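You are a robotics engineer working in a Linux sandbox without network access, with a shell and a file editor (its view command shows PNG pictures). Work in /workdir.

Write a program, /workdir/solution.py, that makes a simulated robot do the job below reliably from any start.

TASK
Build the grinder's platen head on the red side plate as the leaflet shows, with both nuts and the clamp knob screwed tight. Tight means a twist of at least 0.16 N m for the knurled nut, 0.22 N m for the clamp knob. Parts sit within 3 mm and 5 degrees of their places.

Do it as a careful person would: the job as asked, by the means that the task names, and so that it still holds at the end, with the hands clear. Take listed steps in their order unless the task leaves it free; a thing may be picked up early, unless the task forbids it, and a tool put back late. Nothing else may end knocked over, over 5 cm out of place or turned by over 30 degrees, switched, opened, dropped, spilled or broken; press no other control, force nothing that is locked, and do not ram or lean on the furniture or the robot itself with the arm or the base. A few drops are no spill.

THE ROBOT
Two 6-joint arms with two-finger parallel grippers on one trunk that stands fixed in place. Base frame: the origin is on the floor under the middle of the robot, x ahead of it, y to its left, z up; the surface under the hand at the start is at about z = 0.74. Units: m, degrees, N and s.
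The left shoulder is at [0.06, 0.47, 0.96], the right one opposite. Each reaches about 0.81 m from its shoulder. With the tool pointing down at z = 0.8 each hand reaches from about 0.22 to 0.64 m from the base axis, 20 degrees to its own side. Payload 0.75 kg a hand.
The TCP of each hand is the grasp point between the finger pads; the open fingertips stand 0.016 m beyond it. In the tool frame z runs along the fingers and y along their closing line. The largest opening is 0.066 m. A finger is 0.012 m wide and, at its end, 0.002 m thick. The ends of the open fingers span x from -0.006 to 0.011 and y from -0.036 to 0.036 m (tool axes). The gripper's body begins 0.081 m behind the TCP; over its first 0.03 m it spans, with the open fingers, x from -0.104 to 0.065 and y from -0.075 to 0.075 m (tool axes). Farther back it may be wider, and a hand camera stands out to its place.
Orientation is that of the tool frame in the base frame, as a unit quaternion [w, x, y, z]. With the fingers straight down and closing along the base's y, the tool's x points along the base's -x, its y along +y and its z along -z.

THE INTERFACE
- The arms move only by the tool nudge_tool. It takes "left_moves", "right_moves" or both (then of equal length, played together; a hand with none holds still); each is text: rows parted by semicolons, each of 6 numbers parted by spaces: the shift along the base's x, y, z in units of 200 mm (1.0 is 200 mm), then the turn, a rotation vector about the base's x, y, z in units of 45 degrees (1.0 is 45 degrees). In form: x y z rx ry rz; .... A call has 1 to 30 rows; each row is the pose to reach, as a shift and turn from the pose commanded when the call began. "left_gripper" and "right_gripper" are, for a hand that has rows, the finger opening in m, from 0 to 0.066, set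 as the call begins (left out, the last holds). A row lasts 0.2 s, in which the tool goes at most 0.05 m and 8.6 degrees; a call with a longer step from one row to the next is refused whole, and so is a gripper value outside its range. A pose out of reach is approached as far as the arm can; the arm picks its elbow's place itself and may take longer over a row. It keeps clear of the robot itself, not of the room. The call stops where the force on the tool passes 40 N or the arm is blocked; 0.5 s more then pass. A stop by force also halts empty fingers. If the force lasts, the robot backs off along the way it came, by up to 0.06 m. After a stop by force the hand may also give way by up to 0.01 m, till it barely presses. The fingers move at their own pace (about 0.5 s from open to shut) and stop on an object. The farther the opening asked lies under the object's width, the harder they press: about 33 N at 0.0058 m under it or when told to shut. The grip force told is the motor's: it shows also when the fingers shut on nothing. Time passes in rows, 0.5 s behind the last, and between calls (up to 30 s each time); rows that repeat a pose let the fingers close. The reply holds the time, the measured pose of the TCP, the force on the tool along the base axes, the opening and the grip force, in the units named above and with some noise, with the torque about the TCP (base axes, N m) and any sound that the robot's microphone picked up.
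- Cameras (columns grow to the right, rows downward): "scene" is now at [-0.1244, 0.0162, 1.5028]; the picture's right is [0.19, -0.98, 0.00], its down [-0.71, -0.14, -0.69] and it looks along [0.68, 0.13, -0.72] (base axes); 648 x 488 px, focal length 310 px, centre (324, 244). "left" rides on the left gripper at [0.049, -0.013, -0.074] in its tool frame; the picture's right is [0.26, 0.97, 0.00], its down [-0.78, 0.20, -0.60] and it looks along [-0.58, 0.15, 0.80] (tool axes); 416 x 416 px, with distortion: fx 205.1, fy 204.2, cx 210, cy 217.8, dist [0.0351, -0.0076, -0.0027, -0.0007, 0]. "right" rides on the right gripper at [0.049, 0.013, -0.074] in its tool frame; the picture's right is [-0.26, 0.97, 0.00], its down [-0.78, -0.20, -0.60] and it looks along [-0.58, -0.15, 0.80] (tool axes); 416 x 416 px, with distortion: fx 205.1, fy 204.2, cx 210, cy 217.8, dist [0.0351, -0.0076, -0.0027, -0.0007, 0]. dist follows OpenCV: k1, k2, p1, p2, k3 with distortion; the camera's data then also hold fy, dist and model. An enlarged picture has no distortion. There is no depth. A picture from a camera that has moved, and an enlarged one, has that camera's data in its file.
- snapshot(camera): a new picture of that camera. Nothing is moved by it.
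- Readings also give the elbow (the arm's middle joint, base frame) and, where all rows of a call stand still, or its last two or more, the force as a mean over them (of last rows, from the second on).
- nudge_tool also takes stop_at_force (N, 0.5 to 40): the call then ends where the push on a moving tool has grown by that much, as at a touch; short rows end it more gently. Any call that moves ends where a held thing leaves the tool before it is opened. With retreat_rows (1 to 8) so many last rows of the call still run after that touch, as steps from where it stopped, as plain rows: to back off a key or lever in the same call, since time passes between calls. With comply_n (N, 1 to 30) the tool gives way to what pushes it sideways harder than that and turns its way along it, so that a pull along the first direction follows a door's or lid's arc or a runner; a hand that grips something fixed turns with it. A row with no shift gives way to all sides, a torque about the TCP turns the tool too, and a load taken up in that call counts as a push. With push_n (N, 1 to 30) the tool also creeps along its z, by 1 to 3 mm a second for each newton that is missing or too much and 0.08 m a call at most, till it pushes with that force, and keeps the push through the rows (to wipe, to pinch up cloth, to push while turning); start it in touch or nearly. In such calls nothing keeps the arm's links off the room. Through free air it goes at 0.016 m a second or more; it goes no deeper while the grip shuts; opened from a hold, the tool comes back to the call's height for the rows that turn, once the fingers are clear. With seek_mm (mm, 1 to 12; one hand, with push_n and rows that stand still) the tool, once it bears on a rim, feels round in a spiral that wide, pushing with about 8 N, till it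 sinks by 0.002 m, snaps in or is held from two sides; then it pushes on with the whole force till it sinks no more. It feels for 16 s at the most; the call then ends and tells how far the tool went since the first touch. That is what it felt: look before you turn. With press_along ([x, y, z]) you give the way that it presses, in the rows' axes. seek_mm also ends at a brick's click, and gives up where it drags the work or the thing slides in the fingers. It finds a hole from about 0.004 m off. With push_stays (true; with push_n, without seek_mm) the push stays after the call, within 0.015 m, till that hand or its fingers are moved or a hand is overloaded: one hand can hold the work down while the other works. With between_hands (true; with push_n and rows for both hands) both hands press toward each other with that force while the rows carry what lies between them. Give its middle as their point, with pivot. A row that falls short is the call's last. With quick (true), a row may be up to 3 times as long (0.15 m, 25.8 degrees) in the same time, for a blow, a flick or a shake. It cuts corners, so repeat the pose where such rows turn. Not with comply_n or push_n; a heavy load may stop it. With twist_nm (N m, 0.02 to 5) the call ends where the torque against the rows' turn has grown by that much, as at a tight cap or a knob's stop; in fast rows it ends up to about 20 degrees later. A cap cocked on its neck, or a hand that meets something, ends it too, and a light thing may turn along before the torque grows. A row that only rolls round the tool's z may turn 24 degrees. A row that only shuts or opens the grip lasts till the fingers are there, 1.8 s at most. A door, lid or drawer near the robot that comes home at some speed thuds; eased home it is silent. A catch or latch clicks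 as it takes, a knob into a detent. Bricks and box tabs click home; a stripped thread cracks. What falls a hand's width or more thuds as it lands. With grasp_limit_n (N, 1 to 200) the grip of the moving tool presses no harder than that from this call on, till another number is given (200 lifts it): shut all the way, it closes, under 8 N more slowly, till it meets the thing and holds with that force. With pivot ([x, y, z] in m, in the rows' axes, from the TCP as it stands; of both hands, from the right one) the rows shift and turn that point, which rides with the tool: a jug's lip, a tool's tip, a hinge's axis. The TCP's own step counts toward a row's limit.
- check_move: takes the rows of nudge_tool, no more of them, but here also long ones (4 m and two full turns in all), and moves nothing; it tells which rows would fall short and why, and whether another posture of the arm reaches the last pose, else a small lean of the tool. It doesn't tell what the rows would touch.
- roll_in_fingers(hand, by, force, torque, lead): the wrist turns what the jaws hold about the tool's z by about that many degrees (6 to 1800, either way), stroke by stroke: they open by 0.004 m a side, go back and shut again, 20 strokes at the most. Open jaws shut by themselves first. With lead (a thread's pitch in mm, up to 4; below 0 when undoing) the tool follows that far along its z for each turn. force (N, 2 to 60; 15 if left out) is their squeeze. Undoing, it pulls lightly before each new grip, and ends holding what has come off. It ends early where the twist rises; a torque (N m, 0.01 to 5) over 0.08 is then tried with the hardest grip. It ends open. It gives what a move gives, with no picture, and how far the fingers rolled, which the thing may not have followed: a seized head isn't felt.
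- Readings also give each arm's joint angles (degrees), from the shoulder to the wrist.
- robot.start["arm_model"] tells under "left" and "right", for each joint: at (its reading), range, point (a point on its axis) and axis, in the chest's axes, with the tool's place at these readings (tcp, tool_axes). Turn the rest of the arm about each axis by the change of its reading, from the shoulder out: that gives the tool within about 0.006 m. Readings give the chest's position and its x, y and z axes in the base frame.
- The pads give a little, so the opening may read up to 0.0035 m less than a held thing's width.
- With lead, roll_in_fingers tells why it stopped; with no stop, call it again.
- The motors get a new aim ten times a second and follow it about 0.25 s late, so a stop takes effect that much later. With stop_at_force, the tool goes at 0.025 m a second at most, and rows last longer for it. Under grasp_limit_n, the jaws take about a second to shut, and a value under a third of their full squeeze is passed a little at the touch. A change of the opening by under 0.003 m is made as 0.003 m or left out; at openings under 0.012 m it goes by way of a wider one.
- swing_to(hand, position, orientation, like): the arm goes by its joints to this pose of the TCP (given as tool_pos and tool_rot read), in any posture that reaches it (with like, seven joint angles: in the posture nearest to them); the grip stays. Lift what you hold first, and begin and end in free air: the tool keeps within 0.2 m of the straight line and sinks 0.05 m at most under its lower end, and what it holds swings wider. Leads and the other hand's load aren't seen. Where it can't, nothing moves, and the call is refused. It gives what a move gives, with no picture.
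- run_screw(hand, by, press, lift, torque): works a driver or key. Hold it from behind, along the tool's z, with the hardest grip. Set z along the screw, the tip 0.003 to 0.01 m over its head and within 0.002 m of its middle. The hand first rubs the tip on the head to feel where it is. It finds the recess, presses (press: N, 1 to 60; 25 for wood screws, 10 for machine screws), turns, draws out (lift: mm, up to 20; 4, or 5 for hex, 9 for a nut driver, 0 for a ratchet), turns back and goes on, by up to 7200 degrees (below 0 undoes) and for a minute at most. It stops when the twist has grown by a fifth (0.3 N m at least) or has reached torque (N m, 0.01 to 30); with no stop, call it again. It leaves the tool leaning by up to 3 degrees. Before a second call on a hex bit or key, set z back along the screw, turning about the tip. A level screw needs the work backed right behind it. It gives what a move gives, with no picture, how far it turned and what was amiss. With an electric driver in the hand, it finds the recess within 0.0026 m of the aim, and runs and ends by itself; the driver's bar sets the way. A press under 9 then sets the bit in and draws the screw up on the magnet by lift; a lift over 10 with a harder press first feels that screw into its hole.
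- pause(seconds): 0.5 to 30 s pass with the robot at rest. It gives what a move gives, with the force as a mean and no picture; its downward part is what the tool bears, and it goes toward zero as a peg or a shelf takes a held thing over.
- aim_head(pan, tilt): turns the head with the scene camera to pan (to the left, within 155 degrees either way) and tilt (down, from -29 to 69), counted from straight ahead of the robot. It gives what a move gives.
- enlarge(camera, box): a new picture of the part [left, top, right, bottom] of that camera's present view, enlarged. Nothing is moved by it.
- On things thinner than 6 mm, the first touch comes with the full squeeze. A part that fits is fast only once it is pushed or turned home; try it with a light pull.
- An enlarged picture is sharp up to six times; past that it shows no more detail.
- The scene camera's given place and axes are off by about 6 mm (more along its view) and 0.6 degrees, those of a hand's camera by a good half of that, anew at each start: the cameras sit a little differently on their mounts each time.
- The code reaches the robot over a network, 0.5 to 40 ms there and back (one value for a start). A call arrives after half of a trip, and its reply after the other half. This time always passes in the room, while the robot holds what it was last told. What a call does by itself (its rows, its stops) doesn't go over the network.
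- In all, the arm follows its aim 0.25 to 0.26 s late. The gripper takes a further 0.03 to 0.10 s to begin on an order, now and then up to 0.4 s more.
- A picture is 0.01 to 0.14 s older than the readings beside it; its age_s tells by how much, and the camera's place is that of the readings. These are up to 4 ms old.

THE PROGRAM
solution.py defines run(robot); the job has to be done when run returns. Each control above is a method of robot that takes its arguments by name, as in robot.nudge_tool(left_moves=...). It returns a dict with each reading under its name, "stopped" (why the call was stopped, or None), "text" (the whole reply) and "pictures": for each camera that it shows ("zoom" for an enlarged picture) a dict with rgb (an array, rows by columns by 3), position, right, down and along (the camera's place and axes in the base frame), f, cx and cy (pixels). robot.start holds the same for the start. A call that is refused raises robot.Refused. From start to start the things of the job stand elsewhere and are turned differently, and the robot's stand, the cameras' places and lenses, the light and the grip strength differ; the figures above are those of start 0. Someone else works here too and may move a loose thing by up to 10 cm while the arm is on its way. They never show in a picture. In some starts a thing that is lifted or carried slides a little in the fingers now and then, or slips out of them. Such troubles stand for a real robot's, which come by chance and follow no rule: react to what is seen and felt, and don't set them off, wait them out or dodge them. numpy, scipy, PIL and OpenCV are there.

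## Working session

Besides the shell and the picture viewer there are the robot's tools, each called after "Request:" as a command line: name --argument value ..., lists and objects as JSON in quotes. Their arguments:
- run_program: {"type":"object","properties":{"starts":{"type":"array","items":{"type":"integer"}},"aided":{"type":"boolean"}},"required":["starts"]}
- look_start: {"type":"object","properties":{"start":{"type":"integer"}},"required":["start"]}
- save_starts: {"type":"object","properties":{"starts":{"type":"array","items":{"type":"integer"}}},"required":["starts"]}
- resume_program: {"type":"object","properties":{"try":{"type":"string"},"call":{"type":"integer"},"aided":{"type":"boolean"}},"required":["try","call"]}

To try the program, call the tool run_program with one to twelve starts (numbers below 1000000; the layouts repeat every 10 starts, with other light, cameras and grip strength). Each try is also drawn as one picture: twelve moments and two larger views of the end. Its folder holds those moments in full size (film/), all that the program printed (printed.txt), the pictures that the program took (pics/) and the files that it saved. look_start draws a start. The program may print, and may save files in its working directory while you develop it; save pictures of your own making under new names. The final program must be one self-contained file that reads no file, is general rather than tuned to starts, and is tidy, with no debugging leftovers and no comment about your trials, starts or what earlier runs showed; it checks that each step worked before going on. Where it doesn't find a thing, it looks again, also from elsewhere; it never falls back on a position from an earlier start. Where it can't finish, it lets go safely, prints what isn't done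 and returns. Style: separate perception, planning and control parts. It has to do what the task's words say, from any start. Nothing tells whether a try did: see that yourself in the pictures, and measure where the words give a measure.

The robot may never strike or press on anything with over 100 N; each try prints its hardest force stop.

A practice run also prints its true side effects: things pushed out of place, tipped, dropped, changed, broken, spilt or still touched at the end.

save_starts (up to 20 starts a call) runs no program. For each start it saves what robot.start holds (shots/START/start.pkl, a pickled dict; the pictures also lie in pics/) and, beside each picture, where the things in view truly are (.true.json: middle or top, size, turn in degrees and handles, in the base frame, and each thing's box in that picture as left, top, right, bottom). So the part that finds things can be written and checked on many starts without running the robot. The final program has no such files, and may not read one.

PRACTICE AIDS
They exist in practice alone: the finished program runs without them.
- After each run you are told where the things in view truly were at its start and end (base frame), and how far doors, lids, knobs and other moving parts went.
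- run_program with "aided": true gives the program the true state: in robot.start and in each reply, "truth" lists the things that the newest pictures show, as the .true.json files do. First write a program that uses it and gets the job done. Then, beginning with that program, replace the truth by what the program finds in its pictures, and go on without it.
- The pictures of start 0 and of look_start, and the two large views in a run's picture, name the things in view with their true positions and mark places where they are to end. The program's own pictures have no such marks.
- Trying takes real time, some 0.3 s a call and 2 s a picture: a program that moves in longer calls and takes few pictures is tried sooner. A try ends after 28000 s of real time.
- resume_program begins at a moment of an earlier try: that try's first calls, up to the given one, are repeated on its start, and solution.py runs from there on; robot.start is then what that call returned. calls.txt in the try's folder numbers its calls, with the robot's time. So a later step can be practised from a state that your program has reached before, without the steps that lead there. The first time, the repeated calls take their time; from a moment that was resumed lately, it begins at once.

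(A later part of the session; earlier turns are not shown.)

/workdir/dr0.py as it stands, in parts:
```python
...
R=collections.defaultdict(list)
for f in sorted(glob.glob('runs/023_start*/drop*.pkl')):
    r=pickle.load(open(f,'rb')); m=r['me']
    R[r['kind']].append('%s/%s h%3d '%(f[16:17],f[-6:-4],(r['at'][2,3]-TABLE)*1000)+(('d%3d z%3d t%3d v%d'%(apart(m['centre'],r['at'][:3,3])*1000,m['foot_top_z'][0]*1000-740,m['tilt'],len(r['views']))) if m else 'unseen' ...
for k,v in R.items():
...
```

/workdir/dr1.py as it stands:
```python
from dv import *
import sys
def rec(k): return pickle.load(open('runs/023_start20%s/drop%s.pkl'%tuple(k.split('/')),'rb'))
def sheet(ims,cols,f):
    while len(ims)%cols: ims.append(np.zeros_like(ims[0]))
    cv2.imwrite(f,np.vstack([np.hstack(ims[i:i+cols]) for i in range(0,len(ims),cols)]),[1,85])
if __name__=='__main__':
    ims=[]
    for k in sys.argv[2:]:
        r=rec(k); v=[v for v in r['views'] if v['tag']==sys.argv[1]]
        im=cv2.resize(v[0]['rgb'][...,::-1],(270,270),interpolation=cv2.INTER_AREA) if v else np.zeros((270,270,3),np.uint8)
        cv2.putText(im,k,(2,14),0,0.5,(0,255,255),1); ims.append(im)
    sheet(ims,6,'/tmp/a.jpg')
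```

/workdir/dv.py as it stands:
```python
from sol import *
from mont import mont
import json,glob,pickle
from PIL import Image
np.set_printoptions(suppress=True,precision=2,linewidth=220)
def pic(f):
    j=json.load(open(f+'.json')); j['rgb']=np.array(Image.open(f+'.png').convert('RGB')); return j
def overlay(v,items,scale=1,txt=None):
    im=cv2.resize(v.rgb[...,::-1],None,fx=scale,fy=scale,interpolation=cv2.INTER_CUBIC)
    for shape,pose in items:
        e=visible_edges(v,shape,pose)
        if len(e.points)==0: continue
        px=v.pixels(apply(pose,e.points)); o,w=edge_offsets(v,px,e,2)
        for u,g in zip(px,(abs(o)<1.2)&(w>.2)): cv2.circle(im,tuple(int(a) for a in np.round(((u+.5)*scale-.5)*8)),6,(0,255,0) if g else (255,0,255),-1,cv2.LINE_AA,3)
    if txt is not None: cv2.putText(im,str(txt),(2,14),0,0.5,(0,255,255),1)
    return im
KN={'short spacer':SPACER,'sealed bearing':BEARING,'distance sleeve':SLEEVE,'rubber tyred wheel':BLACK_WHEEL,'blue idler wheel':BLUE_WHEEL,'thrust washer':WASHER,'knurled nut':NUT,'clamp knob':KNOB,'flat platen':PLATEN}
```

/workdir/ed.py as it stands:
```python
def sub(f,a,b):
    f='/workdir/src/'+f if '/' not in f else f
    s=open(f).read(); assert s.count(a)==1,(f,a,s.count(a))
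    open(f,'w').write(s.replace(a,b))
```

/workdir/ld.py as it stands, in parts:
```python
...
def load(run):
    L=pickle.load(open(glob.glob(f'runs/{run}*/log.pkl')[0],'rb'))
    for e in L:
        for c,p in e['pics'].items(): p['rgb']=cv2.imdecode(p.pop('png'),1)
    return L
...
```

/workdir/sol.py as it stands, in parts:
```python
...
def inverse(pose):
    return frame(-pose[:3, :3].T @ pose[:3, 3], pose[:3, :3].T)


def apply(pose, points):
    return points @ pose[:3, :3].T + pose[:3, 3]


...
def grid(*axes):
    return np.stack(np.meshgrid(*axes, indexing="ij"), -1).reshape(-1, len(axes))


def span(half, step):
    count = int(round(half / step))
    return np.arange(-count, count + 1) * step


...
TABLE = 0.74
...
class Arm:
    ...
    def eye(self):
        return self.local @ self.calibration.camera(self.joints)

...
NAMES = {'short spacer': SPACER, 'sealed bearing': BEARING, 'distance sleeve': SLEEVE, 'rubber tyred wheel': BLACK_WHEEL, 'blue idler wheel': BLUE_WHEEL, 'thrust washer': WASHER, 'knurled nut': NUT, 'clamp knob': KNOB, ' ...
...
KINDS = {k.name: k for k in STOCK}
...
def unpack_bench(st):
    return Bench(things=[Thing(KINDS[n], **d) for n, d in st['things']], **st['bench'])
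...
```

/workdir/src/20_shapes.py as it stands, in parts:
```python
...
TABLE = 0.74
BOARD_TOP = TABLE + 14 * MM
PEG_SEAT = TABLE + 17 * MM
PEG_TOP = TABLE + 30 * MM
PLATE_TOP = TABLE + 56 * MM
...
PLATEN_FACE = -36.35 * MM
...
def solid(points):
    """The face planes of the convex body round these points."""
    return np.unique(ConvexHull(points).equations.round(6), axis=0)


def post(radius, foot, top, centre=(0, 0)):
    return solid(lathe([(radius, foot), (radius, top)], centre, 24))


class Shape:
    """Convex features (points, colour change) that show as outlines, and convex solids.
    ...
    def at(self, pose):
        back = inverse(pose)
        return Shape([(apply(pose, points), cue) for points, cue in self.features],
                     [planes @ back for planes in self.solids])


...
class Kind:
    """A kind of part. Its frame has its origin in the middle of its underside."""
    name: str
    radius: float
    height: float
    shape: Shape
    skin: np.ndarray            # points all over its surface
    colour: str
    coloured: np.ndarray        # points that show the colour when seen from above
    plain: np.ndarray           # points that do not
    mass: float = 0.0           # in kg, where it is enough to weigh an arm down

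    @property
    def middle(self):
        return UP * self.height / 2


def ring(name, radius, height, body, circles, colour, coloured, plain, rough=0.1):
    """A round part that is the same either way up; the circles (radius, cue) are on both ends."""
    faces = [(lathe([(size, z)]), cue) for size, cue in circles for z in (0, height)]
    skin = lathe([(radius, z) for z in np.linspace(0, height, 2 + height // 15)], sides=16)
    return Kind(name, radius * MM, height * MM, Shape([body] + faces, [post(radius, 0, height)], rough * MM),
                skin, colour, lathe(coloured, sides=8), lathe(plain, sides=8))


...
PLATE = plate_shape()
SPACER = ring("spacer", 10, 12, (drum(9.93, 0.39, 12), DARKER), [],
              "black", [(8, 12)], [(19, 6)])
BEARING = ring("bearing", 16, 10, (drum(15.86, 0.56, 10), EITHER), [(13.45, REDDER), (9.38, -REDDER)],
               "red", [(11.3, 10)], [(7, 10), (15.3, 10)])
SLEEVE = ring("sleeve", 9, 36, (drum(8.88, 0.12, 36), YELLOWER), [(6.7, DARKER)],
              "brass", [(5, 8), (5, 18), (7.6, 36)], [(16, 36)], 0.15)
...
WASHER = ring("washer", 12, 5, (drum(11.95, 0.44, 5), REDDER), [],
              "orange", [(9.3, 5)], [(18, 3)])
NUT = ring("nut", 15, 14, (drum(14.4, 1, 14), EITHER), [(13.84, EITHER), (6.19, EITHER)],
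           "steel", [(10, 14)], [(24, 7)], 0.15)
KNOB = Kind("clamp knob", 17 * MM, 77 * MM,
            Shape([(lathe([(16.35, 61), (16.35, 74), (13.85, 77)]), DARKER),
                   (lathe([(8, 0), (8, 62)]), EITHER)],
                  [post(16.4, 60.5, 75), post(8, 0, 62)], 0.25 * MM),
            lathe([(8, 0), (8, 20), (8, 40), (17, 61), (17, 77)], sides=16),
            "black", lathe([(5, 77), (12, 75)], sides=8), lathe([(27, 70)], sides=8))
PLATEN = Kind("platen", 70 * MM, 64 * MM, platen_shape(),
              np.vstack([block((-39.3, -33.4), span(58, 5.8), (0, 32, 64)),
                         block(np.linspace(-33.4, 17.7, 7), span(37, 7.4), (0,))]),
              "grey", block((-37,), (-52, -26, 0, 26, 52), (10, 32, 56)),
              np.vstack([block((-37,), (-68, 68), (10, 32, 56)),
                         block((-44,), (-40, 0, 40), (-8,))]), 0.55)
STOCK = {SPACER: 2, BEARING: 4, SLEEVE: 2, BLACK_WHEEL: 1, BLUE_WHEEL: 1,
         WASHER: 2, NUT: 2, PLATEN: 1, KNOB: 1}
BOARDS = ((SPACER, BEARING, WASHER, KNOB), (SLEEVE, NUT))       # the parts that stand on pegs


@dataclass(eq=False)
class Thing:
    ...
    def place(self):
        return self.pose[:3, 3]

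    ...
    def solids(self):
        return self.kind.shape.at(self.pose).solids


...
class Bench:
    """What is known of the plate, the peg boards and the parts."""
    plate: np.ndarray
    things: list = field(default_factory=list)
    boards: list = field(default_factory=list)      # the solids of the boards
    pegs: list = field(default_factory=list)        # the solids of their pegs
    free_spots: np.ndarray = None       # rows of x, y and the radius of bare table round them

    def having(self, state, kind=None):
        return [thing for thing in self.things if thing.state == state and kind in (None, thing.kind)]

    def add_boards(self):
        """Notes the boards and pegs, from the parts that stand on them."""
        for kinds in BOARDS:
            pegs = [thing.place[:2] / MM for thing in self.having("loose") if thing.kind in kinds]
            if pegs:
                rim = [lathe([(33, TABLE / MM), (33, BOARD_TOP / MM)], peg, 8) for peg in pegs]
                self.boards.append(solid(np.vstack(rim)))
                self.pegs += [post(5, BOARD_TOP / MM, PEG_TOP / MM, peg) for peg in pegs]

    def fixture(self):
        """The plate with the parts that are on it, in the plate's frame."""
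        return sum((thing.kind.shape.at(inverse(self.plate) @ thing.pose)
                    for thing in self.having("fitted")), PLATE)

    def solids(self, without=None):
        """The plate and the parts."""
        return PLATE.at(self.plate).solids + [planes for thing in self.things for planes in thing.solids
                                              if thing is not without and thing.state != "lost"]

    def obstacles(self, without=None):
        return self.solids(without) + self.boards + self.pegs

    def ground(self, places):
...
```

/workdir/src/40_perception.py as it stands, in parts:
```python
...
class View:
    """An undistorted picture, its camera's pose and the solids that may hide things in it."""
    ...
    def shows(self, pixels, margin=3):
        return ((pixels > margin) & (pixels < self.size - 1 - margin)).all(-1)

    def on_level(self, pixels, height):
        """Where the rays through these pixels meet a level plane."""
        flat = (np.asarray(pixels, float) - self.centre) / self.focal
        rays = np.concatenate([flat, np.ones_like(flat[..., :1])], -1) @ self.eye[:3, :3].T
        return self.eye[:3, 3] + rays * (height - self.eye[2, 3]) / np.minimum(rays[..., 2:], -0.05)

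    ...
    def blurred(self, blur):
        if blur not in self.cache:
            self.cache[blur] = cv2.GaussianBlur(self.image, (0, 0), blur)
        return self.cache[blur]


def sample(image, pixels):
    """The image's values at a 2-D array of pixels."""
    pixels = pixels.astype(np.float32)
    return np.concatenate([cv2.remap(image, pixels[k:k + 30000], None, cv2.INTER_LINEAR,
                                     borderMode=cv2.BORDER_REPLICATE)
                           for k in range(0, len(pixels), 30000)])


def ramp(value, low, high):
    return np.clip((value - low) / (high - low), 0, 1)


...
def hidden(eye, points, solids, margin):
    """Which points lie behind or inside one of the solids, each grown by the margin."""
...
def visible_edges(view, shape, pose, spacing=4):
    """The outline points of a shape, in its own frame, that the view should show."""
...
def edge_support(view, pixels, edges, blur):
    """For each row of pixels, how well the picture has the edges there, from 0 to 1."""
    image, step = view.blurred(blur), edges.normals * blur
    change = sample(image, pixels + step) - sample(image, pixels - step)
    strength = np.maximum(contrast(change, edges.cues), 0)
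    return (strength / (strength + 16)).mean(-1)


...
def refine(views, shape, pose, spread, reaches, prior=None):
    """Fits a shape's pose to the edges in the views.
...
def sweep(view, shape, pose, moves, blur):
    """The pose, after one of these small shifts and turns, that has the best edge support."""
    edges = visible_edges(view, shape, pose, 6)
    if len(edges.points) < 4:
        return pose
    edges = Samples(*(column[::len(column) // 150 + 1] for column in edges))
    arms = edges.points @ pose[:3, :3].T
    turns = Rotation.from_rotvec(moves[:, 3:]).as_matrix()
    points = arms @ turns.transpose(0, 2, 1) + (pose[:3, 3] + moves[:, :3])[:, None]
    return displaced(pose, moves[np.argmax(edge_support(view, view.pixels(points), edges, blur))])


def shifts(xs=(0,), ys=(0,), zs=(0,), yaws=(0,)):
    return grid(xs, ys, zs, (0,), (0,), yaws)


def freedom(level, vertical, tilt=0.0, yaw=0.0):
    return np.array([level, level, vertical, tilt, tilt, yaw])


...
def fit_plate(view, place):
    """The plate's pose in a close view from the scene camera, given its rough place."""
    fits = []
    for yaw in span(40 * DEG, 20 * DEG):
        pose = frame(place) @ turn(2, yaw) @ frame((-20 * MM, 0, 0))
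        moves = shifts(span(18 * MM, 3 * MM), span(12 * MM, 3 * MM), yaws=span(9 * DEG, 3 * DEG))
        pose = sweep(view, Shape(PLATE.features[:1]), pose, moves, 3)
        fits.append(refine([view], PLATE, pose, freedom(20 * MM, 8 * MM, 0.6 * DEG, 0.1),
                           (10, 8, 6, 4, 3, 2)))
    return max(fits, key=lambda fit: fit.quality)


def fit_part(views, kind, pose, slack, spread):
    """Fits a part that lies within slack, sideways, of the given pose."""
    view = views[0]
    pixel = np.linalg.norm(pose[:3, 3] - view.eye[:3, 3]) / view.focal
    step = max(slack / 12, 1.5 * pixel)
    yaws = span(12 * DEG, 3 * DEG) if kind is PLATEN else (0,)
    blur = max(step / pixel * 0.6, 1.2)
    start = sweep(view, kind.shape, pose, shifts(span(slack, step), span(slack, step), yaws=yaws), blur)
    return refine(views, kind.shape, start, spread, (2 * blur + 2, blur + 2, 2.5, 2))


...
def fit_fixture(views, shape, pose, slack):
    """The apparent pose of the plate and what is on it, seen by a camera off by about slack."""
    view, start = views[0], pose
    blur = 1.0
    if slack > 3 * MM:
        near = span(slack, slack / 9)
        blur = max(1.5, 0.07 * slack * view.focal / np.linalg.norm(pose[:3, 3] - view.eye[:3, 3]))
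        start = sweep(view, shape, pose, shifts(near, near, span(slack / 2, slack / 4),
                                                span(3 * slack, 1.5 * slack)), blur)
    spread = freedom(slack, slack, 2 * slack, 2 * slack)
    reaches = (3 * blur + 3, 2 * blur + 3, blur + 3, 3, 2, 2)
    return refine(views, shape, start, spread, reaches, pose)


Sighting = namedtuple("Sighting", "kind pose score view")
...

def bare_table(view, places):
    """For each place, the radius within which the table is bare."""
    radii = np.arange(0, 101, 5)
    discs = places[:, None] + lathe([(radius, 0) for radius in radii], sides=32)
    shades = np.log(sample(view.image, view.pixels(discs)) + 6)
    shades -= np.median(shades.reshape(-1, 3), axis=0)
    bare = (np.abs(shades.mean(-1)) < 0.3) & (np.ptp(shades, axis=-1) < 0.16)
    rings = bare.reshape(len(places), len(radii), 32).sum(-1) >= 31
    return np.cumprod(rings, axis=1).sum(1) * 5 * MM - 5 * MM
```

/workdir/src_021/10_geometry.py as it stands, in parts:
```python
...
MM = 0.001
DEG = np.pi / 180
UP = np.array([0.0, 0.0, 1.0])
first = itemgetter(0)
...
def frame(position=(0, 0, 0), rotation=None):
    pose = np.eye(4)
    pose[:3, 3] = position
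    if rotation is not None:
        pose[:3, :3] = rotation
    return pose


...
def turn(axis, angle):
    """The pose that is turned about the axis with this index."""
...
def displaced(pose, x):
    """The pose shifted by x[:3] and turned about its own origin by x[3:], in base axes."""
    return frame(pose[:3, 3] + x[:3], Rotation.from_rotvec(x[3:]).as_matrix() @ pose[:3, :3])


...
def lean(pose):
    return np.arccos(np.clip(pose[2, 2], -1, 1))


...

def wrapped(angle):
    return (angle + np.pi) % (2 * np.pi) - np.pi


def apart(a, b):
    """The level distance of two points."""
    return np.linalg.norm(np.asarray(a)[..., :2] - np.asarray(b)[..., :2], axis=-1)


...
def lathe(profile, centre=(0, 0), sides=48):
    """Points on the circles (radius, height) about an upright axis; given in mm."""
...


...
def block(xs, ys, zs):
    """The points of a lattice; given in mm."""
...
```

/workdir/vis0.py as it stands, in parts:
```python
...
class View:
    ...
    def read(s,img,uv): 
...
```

View /tmp/a.jpg

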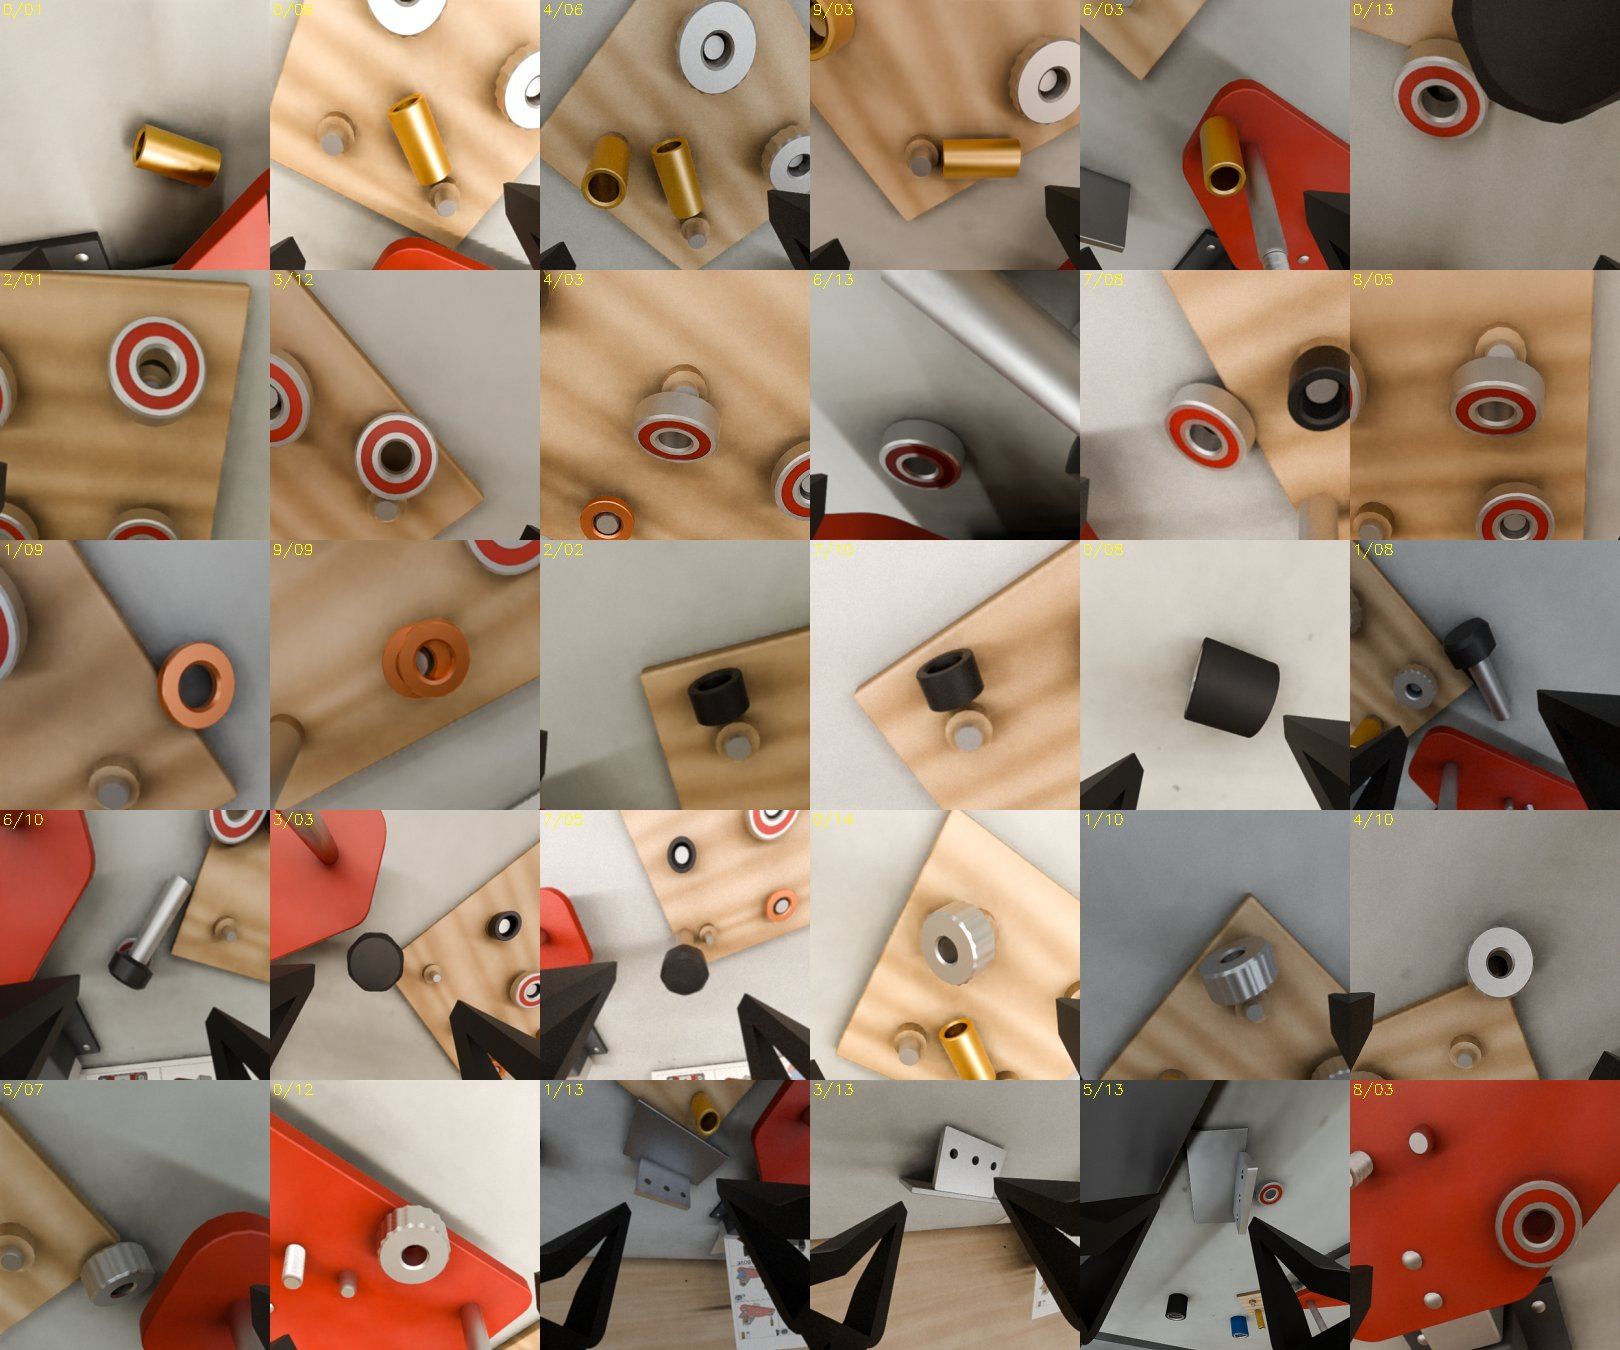

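```bash
cd /workdir && grep stroke runs/021_start4/log.txt | grep -v CARRY | sed -n '12,34p' | cut -c1-130; echo; grep stroke runs/021_start1/log.txt | grep -v CARRY | awk '$0 ~ /\] [1-9]/' | cut -c1-110 | head -24; python3 - <<'EOF'
import pickle
s=pickle.load(open('/workdir/shots/103/start.pkl','rb'))
print([k for k in s]); print(str(s['arm_model'])[:600])
EOF
```

```text
505   stroke 11 2.00 140.00 [0.07, 0.03, 0.09] 0 0 29.30 [([0.49, 0.19, 0.879], 80.0, 0)]
512   stroke 12 1.42 140.00 [0.04, 0.06, 0.07] 0 0 28.50 [([0.49, 0.19, 0.878], -59.0, 0)]
524   stroke 13 0.83 140.00 [0.08, 0.09, 0.08] 0 0 28.90 [([0.49, 0.19, 0.878], 159.0, 0)]
535   stroke 14 0.25 140.00 [0.09, 0.12, 0.14] 0 0 29.30 [([0.49, 0.19, 0.877], 20.0, 0)]
541   stroke 15 0.03 52.50 [0.09, 0.15, 0.29] 1 1 28.50 [([0.49, 0.19, 0.877], -31.0, 0)]
547   stroke 16 0.00 26.00 [0.29, 0.24, 0.23] 2 1 28.50 [([0.49, 0.19, 0.877], -35.0, 0)]
553   stroke 17 0.00 26.00 [0.23, 0.33, 0.18] 0 0 28.90 [([0.49, 0.19, 0.877], -42.0, 0)]
557   stroke 18 0.00 17.50 [0.33, 0.18, 0.31] 1 1 29.30 [([0.49, 0.19, 0.877], -42.0, 0)]
561   stroke 19 0.00 13.00 [0.18, 0.31, 0.37] 2 2 28.90 [([0.49, 0.19, 0.877], -42.0, 0)]
565   stroke 20 0.00 13.00 [0.31, 0.37, 0.36] 3 3 28.90 [([0.49, 0.19, 0.877], -42.0, 0)]
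571   stroke 21 0.00 26.00 [0.36, 0.31, 0.12] 0 0 28.90 [([0.49, 0.19, 0.877], -42.0, 0)]
575   stroke 22 0.00 17.50 [0.31, 0.12, 0.32] 1 1 29.30 [([0.49, 0.19, 0.877], -42.0, 0)]
580   stroke 23 0.00 26.00 [0.32, 0.32, 0.17] 0 0 28.90 [([0.49, 0.19, 0.877], -42.0, 0)]
584   stroke 24 0.00 17.50 [0.32, 0.17, 0.26] 1 1 29.30 [([0.49, 0.19, 0.877], -42.0, 0)]
590   stroke 25 0.00 26.00 [0.26, 0.3, 0.13] 0 0 28.90 [([0.49, 0.19, 0.877], -42.0, 0)]
594   stroke 26 0.00 17.50 [0.3, 0.13, 0.31] 1 1 29.30 [([0.49, 0.19, 0.877], -42.0, 0)]
600   stroke 27 0.00 26.00 [0.31, 0.3, 0.17] 0 0 28.90 [([0.49, 0.19, 0.877], -42.0, 0)]
604   stroke 28 0.00 17.50 [0.3, 0.17, 0.26] 1 0 29.30 [([0.49, 0.19, 0.877], -42.0, 0)]
610   stroke 29 0.00 26.00 [0.26, 0.35, 0.17] 0 0 28.90 [([0.49, 0.19, 0.877], -42.0, 0)]
614   stroke 30 0.00 17.50 [0.35, 0.17, 0.29] 1 1 29.30 [([0.49, 0.19, 0.877], -42.0, 0)]
619   stroke 31 0.00 26.00 [0.29, 0.34, 0.19] 0 0 28.90 [([0.49, 0.19, 0.877], -42.0, 0)]
623   stroke 32 0.00 17.50 [0.34, 0.19, 0.27] 1 1 29.30 [([0.49, 0.19, 0.877], -42.0, 0)]
629   stroke 33 0.00 26.00 [0.27, 0.33, 0.15] 0 0 28.90 [([0.49, 0.19, 0.877], -42.0, 0)]

668   stroke 21 0.11 33.33 [0.06, 0.15, 0.2] 1 0 28.50 [([0.49, 0.09, 0.877], 18.0, 0)]
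673   stroke 22 0.00 26.00 [0.2, 0.28, 0.56] 2 1 28.30 [([0.49, 0.09, 0.877], 0.0, 0)]
678   stroke 23 0.00 26.00 [0.56, 0.33, 0.53] 3 2 28.30 [([0.49, 0.09, 0.877], 0.0, 0)]
683   stroke 24 0.00 26.00 [0.53, 0.29, 0.49] 4 3 28.30 [([0.49, 0.09, 0.877], 0.0, 0)]
689   stroke 25 0.00 26.00 [0.49, 0.34, 0.54] 5 4 28.30 [([0.49, 0.09, 0.877], 0.0, 0)]
694   stroke 26 0.00 26.00 [0.54, 0.31, 0.52] 6 5 28.30 [([0.49, 0.09, 0.877], 0.0, 0)]
875   stroke 21 0.11 33.33 [0.05, 0.13, 0.19] 1 0 28.80 [([0.49, -0.09, 0.877], -39.0, 0)]
879   stroke 22 0.06 13.00 [0.13, 0.19, 0.34] 2 1 28.50 [([0.49, -0.09, 0.877], -52.0, 0)]
884   stroke 23 0.00 26.00 [0.34, 0.29, 0.45] 3 2 29.00 [([0.49, -0.09, 0.877], -59.0, 0)]
889   stroke 24 0.00 26.00 [0.45, 0.33, 0.45] 4 3 29.00 [([0.49, -0.09, 0.877], -59.0, 0)]
895   stroke 25 0.00 26.00 [0.45, 0.27, 0.47] 5 4 29.00 [([0.49, -0.09, 0.877], -59.0, 0)]
900   stroke 26 0.00 26.00 [0.47, 0.3, 0.45] 6 5 29.00 [([0.49, -0.09, 0.877], -59.0, 0)]
1139   stroke 27 0.00 16.00 [0.11, 0.18, 0.4] 1 1 32.60 [([0.504, 0.0, 0.842], -57.0, 0)]
1143   stroke 28 0.00 13.00 [0.18, 0.4, 0.57] 2 2 32.00 [([0.504, 0.0, 0.842], -64.0, 0)]
1153   stroke 29 0.00 13.00 [0.4, 0.57, 0.6] 3 3 32.00 [([0.504, 0.0, 0.842], -64.0, 0)]
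1158   stroke 30 0.00 13.00 [0.57, 0.6, 0.54] 4 4 32.20 [([0.504, 0.0, 0.842], -65.0, 0)]
1162   stroke 31 0.00 13.00 [0.6, 0.54, 0.5] 5 5 32.20 [([0.504, 0.0, 0.842], -65.0, 0)]
['stopped', 'text', 'clock', 'left_tool_pos', 'left_tool_rot', 'left_ft_force', 'left_ft_torque', 'left_opening', 'left_gripper_force', 'left_joint angles', 'left_elbow', 'right_tool_pos', 'right_tool_rot', 'right_ft_force', 'right_ft_torque', 'right_opening', 'right_gripper_force', 'right_joint angles', 'right_elbow', 'chest position', 'chest axes', 'head pan, tilt', 'pictures', 'arm_model']
{'left': {'at': [49.54, 3.78, 0.0, 74.74, 0.04, 102.7, 49.26], 'range': [[-175.0, 175.0], [-104.0, 70.0], [0.0, 0.0], [2.0, 178.0], [-175.0, 175.0], [-105.0, 126.0], [-175.0, 175.0]], 'point': [[0.06, 0.47, -0.048], [0.06, 0.47, 0.0], [0.06, 0.47, 0.0], [0.1114, 0.4097, 0.2954], [0.2386, 0.2606, 0.3352], [0.3022, 0.186, 0.3551], [0.3007, 0.1877, 0.2504]], 'axis': [[0.0, 0.0, -1.0], [0.7609, 0.6489, 0.0], [0.0, 0.0, 0.0], [0.7609, 0.6489, 0.0], [-0.6359, 0.7457, -0.199], [0.761, 0.6488, -0.0007], [0.0143, -0.0158, 0.9998]], 'slides': [False, False, False, False, False, False, False], 'tcp': [0.
```

```bash
cd /workdir && python3 - <<'EOF'
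from dr1 import *
ims=[]
for k,tag in (('5/13','wide150'),('5/09','wide150'),('3/11','wide150'),('6/05','wide150')):
    r=rec(k); d=[v for v in r['views'] if v['tag']==tag][0]
    im=d['rgb'][...,::-1].copy(); print(im.shape,d['eye'][:3,3],d['eye'][:3,2])
    def px(P):
        p=apply(inverse(d['eye']),P); p=p[p[:,2]>.02]; return p[:,:2]/p[:,2:]*d['focal']+d['centre']
    for x,z,c in ((.2,TABLE,(0,255,0)),(.2,.83,(255,0,0)),(.15,TABLE,(0,255,255))):
        for u in px(grid((x,),span(.6,.02),(z,))): cv2.circle(im,tuple(int(a) for a in u),2,c,-1)
    ims.append(im)
sheet(ims,4,'/tmp/a.jpg')
EOF
```

```text
(416, 416, 3) [0.2  0.04 1.01] [ 0.35 -0.55 -0.75]
(416, 416, 3) [0.28 0.06 0.98] [ 0.45 -0.48 -0.75]
(416, 416, 3) [0.24 0.05 0.99] [ 0.41 -0.52 -0.75]
(416, 416, 3) [0.25 0.08 1.01] [ 0.44 -0.49 -0.75]
```

View /tmp/a.jpg

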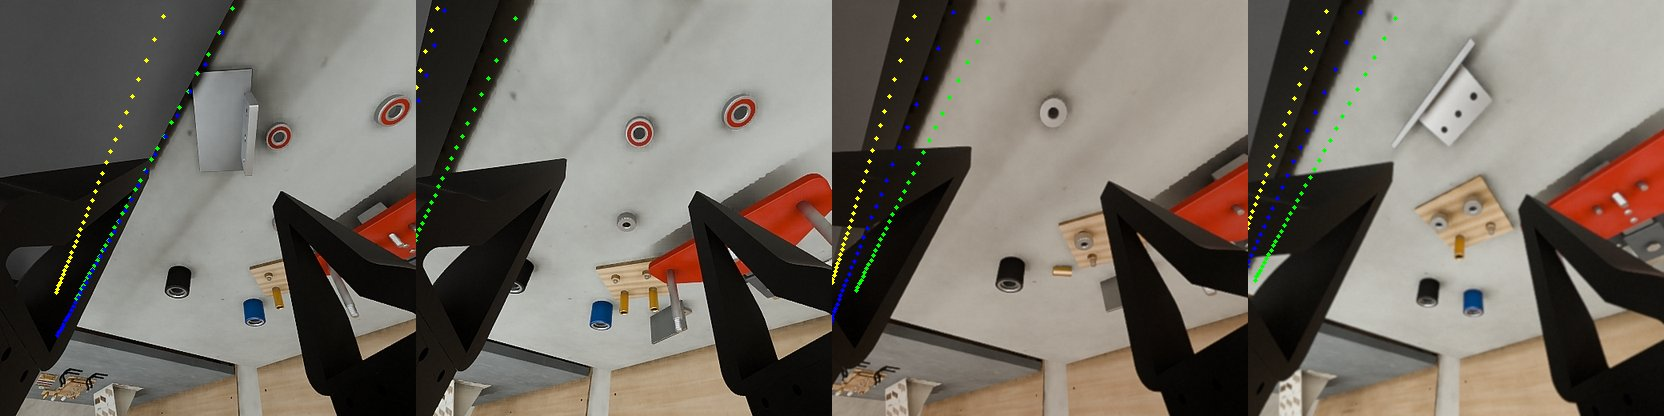

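```bash
cd /workdir && cat > /tmp/e.py <<'EOF'
from ed import sub
f='20_shapes.py'
sub(f,'BOARD_TOP = TABLE + 14 * MM','BOARD_TOP = TABLE + 9 * MM')
sub(f,'PEG_TOP = TABLE + 30 * MM','PEG_TOP = TABLE + 27 * MM')
sub(f,'''    plain: np.ndarray           # points that do not
    mass: float = 0.0           # in kg, where it is enough to weigh an arm down

    @property
    def middle(self):
        return UP * self.height / 2
''','''    plain: np.ndarray           # points that do not
    middle: np.ndarray          # the middle of its coloured bulk
    ends: tuple = (np.eye(4),)  # the frames in which it is the same
    mass: float = 0.0           # in kg, where it is enough to weigh an arm down
''')
sub(f,'''                skin, colour, lathe(coloured, sides=8), lathe(plain, sides=8))
''','''                skin, colour, lathe(coloured, sides=8), lathe(plain, sides=8), UP * height * MM / 2,
                (np.eye(4), frame(UP * height * MM) @ turn(0, np.pi)))
''')
sub(f,'''lathe([(27, 70)], sides=8))''','''lathe([(27, 70)], sides=8), UP * 69 * MM)''')
sub(f,'''                         block((-44,), (-40, 0, 40), (-8,))]), 0.55)''','''                         block((-44,), (-40, 0, 40), (-8,))]),
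              np.array([PLATEN_FACE, 0, 32 * MM]), mass=0.55)''')
sub(f,'''BOARDS = ((SPACER, BEARING, WASHER, KNOB), (SLEEVE, NUT))       # the parts that stand on pegs
''','''BOARDS = ((SPACER, BEARING, WASHER, KNOB), (SLEEVE, NUT))       # the parts that stand on pegs
FURNITURE = [solid(block((0, 1000), (-1000, 1000), (700, TABLE / MM))),     # the table
             solid(block((-300, 205), (-1000, 1000), (700, 850)))]          # the robot's deck
''')
s=open('/workdir/src/'+f).read()
i=s.index('    def add_boards'); j=s.index('    def fixture')
s=s[:i]+'''    def add_boards(self):
        """Notes the boards and their pegs, from the parts that stand on them."""
        for kinds in BOARDS:
            pegs = np.float32([thing.place[:2] / MM for thing in self.having("loose") if thing.kind in kinds])
            if len(pegs):
                middle, size, angle = cv2.minAreaRect(pegs)
                corners = cv2.boxPoints((middle, tuple(side + 62 for side in size), angle))
                self.boards.append(solid(np.array([(*corner * MM, z) for corner in corners
                                                   for z in (TABLE, BOARD_TOP)])))
                self.boards += [post(6, BOARD_TOP / MM, PEG_TOP / MM, peg) for peg in pegs]

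'''+s[j:]
i=s.index('    def obstacles')
s=s[:i]+'''    def obstacles(self, without=None):
        return self.solids(without) + self.boards + FURNITURE
'''
s=s.replace('''    boards: list = field(default_factory=list)      # the solids of the boards
    pegs: list = field(default_factory=list)        # the solids of their pegs
''','''    boards: list = field(default_factory=list)      # the solids of the boards and their pegs
''')
open('/workdir/src/'+f,'w').write(s)

f='10_geometry.py'
sub(f,'''def wrapped(angle):
    return (angle + np.pi) % (2 * np.pi) - np.pi

''','''def unspun(pose, like):
    """A round part's pose, turned about the part's own axis to be as near as may be to another."""
    rest = pose[:3, :3].T @ like[:3, :3]
    return pose @ turn(2, np.arctan2(rest[1, 0] - rest[0, 1], rest[0, 0] + rest[1, 1]))

''')
f='40_perception.py'
sub(f,'''    """The pose, after one of these small shifts and turns, that has the best edge support."""
    edges = visible_edges(view, shape, pose, 6)
    if len(edges.points) < 4:
        return pose
''','''    """The best edge support after one of these small shifts and turns, and the pose that has it."""
    edges = visible_edges(view, shape, pose, 6)
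    if len(edges.points) < 4:
        return 0.0, pose
''')
sub(f,'''    return displaced(pose, moves[np.argmax(edge_support(view, view.pixels(points), edges, blur))])
''','''    support = edge_support(view, view.pixels(points), edges, blur)
    return support.max(), displaced(pose, moves[support.argmax()])
''')
sub(f,'pose = sweep(view, Shape(','_, pose = sweep(view, Shape(')
s=open('/workdir/src/'+f).read()
s=s.replace('start = sweep(','_, start = sweep(').replace('''shifts(near, near, span(slack / 2, slack / 4),
''','''shifts(near, near, span(slack / 2, slack / 4),
   ''')
i=s.index('def bare_table')
s=s[:i]+'''def busy_spots(view, kind, around, reach, count):
    """The pixels, within reach of a place, where a part's colour and unexplained edges come together."""
    step = kind.radius / 6 if kind is not PLATEN else 6 * MM
    axis = span(reach, step)
    places = grid(around[0] + axis, around[1] + axis, (PEG_SEAT,))
    pixels = view.pixels(places)
    free = view.shows(pixels)
    free[free] = ~hidden(view.eye[:3, 3], places[free], view.screens, 3 * MM)
    blur = np.linalg.norm(around - view.eye[:3, 3]) / view.focal
    blur = round(max(step / blur / 4, 0.5), 1)
    slopes = np.gradient(view.blurred(blur), axis=(0, 1))
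    edges = blur * np.sqrt((slopes[0] ** 2 + slopes[1] ** 2).sum(-1))
    colour, detail = (cv2.GaussianBlur(sample(image, pixels.reshape(len(axis), -1, 2))
                                       * free.reshape(len(axis), -1), (0, 0), 3.5).ravel()
                      for image in (view.colour(kind.colour), ramp(edges, 2, 12).astype(np.float32)))
    interest = colour * detail
    for _ in range(count):
        best = interest.argmax()
        if interest[best] < 0.004:
            return
        yield pixels[best]
        interest[apart(places, places[best]) < 7 * step] = 0


def postures(kind):
    """The turns in which a dropped part may come to rest."""
    if kind is PLATEN:
        return [turn(2, yaw) for yaw in np.arange(0, 360, 10) * DEG]
    return [turn(2, 2 * np.pi * k / count) @ turn(1, tilt * DEG)
            for tilt, count in ((0, 1), (22, 7), (45, 13), (68, 17), (85, 23)) for k in range(count)]


def fit_stray(view, kind, pixel, levels):
    """The best sighting of a part that shows at about this pixel, in any posture."""
    near = span(0.75 * min(kind.radius, 30 * MM), min(kind.radius, 30 * MM) / 8)
    moves, guesses = shifts(near, near), []
    for level in levels:
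        size = np.linalg.norm(view.on_level(pixel, level) - view.eye[:3, 3]) / view.focal
        blur = round(max(0.7 * (near[1] - near[0]) / size, 1.2), 1)
        for posture in postures(kind):
            rest = -apply(posture, kind.skin - kind.middle)[:, 2].min()
            pose = frame(view.on_level(pixel, level + rest)) @ posture @ frame(-kind.middle)
            guesses.append((*sweep(view, kind.shape, pose, moves, blur), blur))
    sightings = []
    for _, pose, blur in sorted(guesses, key=first, reverse=True)[:6]:
        spread = freedom(5 * MM, 5 * MM, 12 * DEG * (kind is not PLATEN), 12 * DEG)
        fit = refine([view], kind.shape, pose, spread, (2 * blur + 2, 2 * blur + 2, blur + 2, blur + 1, 2.5, 2))
        sightings.append(Sighting(kind, fit.pose, credit(view, kind, fit), view))
    return max(sightings, key=lambda sighting: sighting.score)


def credit(view, kind, fit):
    """How convincing a fitted part is, by its edges, its colour and how much of it shows."""
    pixels = view.pixels(np.array([apply(fit.pose @ end, kind.coloured) for end in kind.ends]))
    colour = sample(view.colour(kind.colour), pixels).mean(1).max()
    skin = apply(fit.pose, kind.skin)
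    shown = view.shows(view.pixels(skin)) & ~hidden(view.eye[:3, 3], skin, view.screens, 0)
    return fit.quality * ramp(colour, 0.2, 0.6) * ramp(shown.mean(), 0.2, 0.5) * ramp(fit.count, 10, 25)


def sight_strays(view, kind, plate, around, reach, count):
    """Sightings of a part in any posture, on the table, a board or the plate; the best first."""
    top, sightings = PLATE.at(plate).solids[:1], []
    for pixel in busy_spots(view, kind, around, reach, count):
        over_plate = hidden(view.eye[:3, 3], view.on_level(pixel, PLATE_TOP)[None], top, 12 * MM)[0]
        sightings.append(fit_stray(view, kind, pixel, (TABLE, TABLE + 13 * MM) + (PLATE_TOP,) * int(over_plate)))
    return sorted(sightings, key=lambda sighting: -sighting.score)


'''+s[i:]
open('/workdir/src/'+f,'w').write(s)
EOF
PYTHONPATH=. python3 /tmp/e.py; grep -n wrapped src/*.py; python3 build.py
cat > dr2.py <<'EOF'
from dr1 import *
import time,multiprocessing as mp
cv2.setNumThreads(1)
def view_of(d,screens=None):
    v=View(dict(rgb=d['rgb'],right=d['eye'][:3,0],down=d['eye'][:3,1],along=d['eye'][:3,2],position=d['eye'][:3,3],f=d['focal'],cx=d['centre'][0]+.5,cy=d['centre'][1]+.5),d['gains'])
    v.screens=list(d['screens']); return v
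def setup(r):
    st=r['state']; st['bench'].pop('pegs',None); b=unpack_bench(st)
    off=np.median([min((t['centre']-x.middle for t in r['truth'] if NAMES.get(t['name']) is x.kind),key=np.linalg.norm,default=np.zeros(3)) for x in b.things if x.state!='lost' and x.kind not in (PLATEN,KNOB)],0)
    off[2]=0
    return b,off
def centre_of(kind,pose): return apply(pose,np.array([-0.0108*(kind is PLATEN),0,kind.height/2]))
def test(a):
    k,tag=a; r=rec(k); kind=KINDS[r['kind']]; m=r['me']; b,off=setup(r)
    D=[d for d in r['views'] if d['tag']==tag]
    if not D or not m: return None
    c=m['centre']-off; v=view_of(D[0]); t0=time.time()
    hand=v.screens[:4] if tag!='tile' else []
    v.screens=hand+[p for t in b.things if t.state!='lost' for p in t.solids]+PLATE.at(b.plate).solids
    S=sight_strays(v,kind,b.plate,np.r_[c[:2],TABLE],{'close':.045,'tile':.25}.get(tag,.15),{'close':2}.get(tag,4))
    res=[(float(s.score),centre_of(kind,s.pose)-c,lean(s.pose)/DEG) for s in S]
    im=overlay(v,[(kind.shape,s.pose) for s in S[:1]]); im=cv2.resize(im,(300,300),interpolation=cv2.INTER_AREA)
    cv2.putText(im,'%s %.2f'%(k,res[0][0] if res else 0),(2,14),0,0.5,(0,255,255),1)
    return k,kind.name,m,res,time.time()-t0,im
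def keys(hard):
    K=[]
    for f in sorted(glob.glob('runs/023_start*/drop*.pkl')):
        k=f[16:17]+'/'+f[-6:-4]; m=rec(k)['me']
        if m and (not hard or m['tilt']%180>5 or m['foot_top_z'][0]>.78 or (abs(m['foot_top_z'][0]-.757)>.003 and int(k[-1])%2)): K.append(k)
    return K
if __name__=='__main__':
    tag=sys.argv[1]; K=sys.argv[2:] or keys(True)
    R=[x for x in mp.Pool(2).map(test,[(k,tag) for k in K],1) if x]
    bad=[];good=[];false=[]
    for k,n,m,res,dt,im in R:
        tt=min(m['tilt'],180-m['tilt']); tol=.008 if tag=='close' else .02
        ok=res and np.linalg.norm(res[0][1])<tol and (tag!='close' or abs(min(res[0][2],180-res[0][2])-tt)<8)
        false+=[(round(x[0],2),k,n[:5]) for x in res if np.linalg.norm(x[1])>.03]
        if ok: good.append((round(res[0][0],2),k,n[:5]))
        if not ok or res[0][0]<.6: bad.append(im); print(k,n,'t',m['tilt'],[('%.2f'%s,(e*1000).round().astype(int).tolist(),int(t)) for s,e,t in res[:2]])
    print(len(good),'of',len(R),'time',np.mean([x[4] for x in R]),'\nlowest',sorted(good)[:8],'\nfalse',sorted(false)[::-1][:6])
    if bad: sheet(bad[:20],5,'/tmp/a.jpg')
EOF
export OMP_NUM_THREADS=1 OPENBLAS_NUM_THREADS=1; time python3 dr2.py close
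```

```text
0/01 sleeve t 90 [('0.63', [-1, -1, 1], 76), ('0.36', [1, -5, 5], 101)]
0/12 nut t 0 [('1.00', [0, -6, -46], 67), ('1.00', [0, -7, -46], 67)]
1/07 black wheel t 0 [('0.37', [19, -59, 9], 66), ('0.33', [14, -58, 21], 76)]
1/09 washer t 151 [('0.90', [-2, 12, 2], 28), ('0.87', [-2, 12, 2], 27)]
1/10 nut t 90 [('0.63', [13, 14, -13], 68), ('0.57', [-4, 8, -9], 69)]
1/13 platen t 80 [('0.70', [57, 22, -3], 0), ('0.46', [46, -22, -3], 0)]
2/13 bearing t 0 [('0.88', [-7, 8, 2], 0), ('0.88', [-7, 8, 2], 1)]
3/01 bearing t 0 [('0.86', [1, 1, -3], 8), ('0.85', [1, 1, -3], 9)]
3/03 clamp knob t 0 [('0.66', [-5, -8, 2], 23), ('0.65', [0, 1, 2], 0)]
3/12 bearing t 17 [('0.94', [0, -3, -1], 29), ('0.88', [0, -2, 0], 29)]
3/13 platen t 133 [('0.12', [-18, -38, 23], 0), ('0.07', [-1, -28, 39], 0)]
4/08 clamp knob t 82 [('0.51', [-8, 8, 17], 46), ('0.38', [9, -9, 24], 66)]
5/07 nut t 149 [('0.62', [-1, -4, 18], 87), ('0.59', [17, 10, 6], 71)]
5/09 bearing t 0 [('0.89', [20, 2, 1], 1), ('0.88', [20, 2, 1], 1)]
5/11 black wheel t 0 [('1.00', [20, 2, 1], 0), ('0.58', [39, 7, 13], 64)]
5/13 platen t 90 [('0.42', [6, 16, 13], 0), ('0.27', [1, 11, 19], 0)]
5/15 blue wheel t 0 [('0.97', [20, 1, 0], 0), ('0.97', [21, 1, 0], 0)]
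6/03 sleeve t 0 []
6/05 platen t 0 [('0.37', [-47, 20, 12], 0), ('0.35', [2, -1, 3], 0)]
6/10 clamp knob t 74 [('0.94', [-10, -3, 3], 72), ('0.50', [-13, -6, 4], 90)]
6/13 bearing t 180 [('0.70', [-10, -3, 2], 1), ('0.45', [-10, -3, 11], 65)]
7/03 nut t 0 [('0.92', [-11, 14, -32], 68), ('0.77', [-44, -15, -34], 77)]
8/03 bearing t 0 []
8/04 clamp knob t 82 [('0.70', [18, -59, -3], 93), ('0.52', [-1, 6, 18], 70)]
9/09 washer t 0 [('0.66', [-10, 9, -2], 31), ('0.65', [-10, 9, -2], 22)]
9/15 black wheel t 0 [('0.97', [-5, 13, 1], 0), ('0.97', [-5, 13, 1], 0)]
30 of 56 time 1.077102848461696 
lowest [(0.81, '0/13', 'beari'), (0.84, '3/15', 'black'), (0.87, '0/08', 'black'), (0.87, '2/01', 'beari'), (0.87, '8/11', 'sleev'), (0.89, '0/06', 'sleev'), (0.89, '4/06', 'sleev'), (0.89, '9/01', 'beari')] 
false [(1.0, '0/12', 'nut'), (1.0, '0/12', 'nut'), (0.92, '7/03', 'nut'), (0.77, '7/03', 'nut'), (0.7, '8/04', 'clamp'), (0.7, '1/13', 'plate')]
real	0m32.197s
user	1m0.558s
sys	0m0.644s
```

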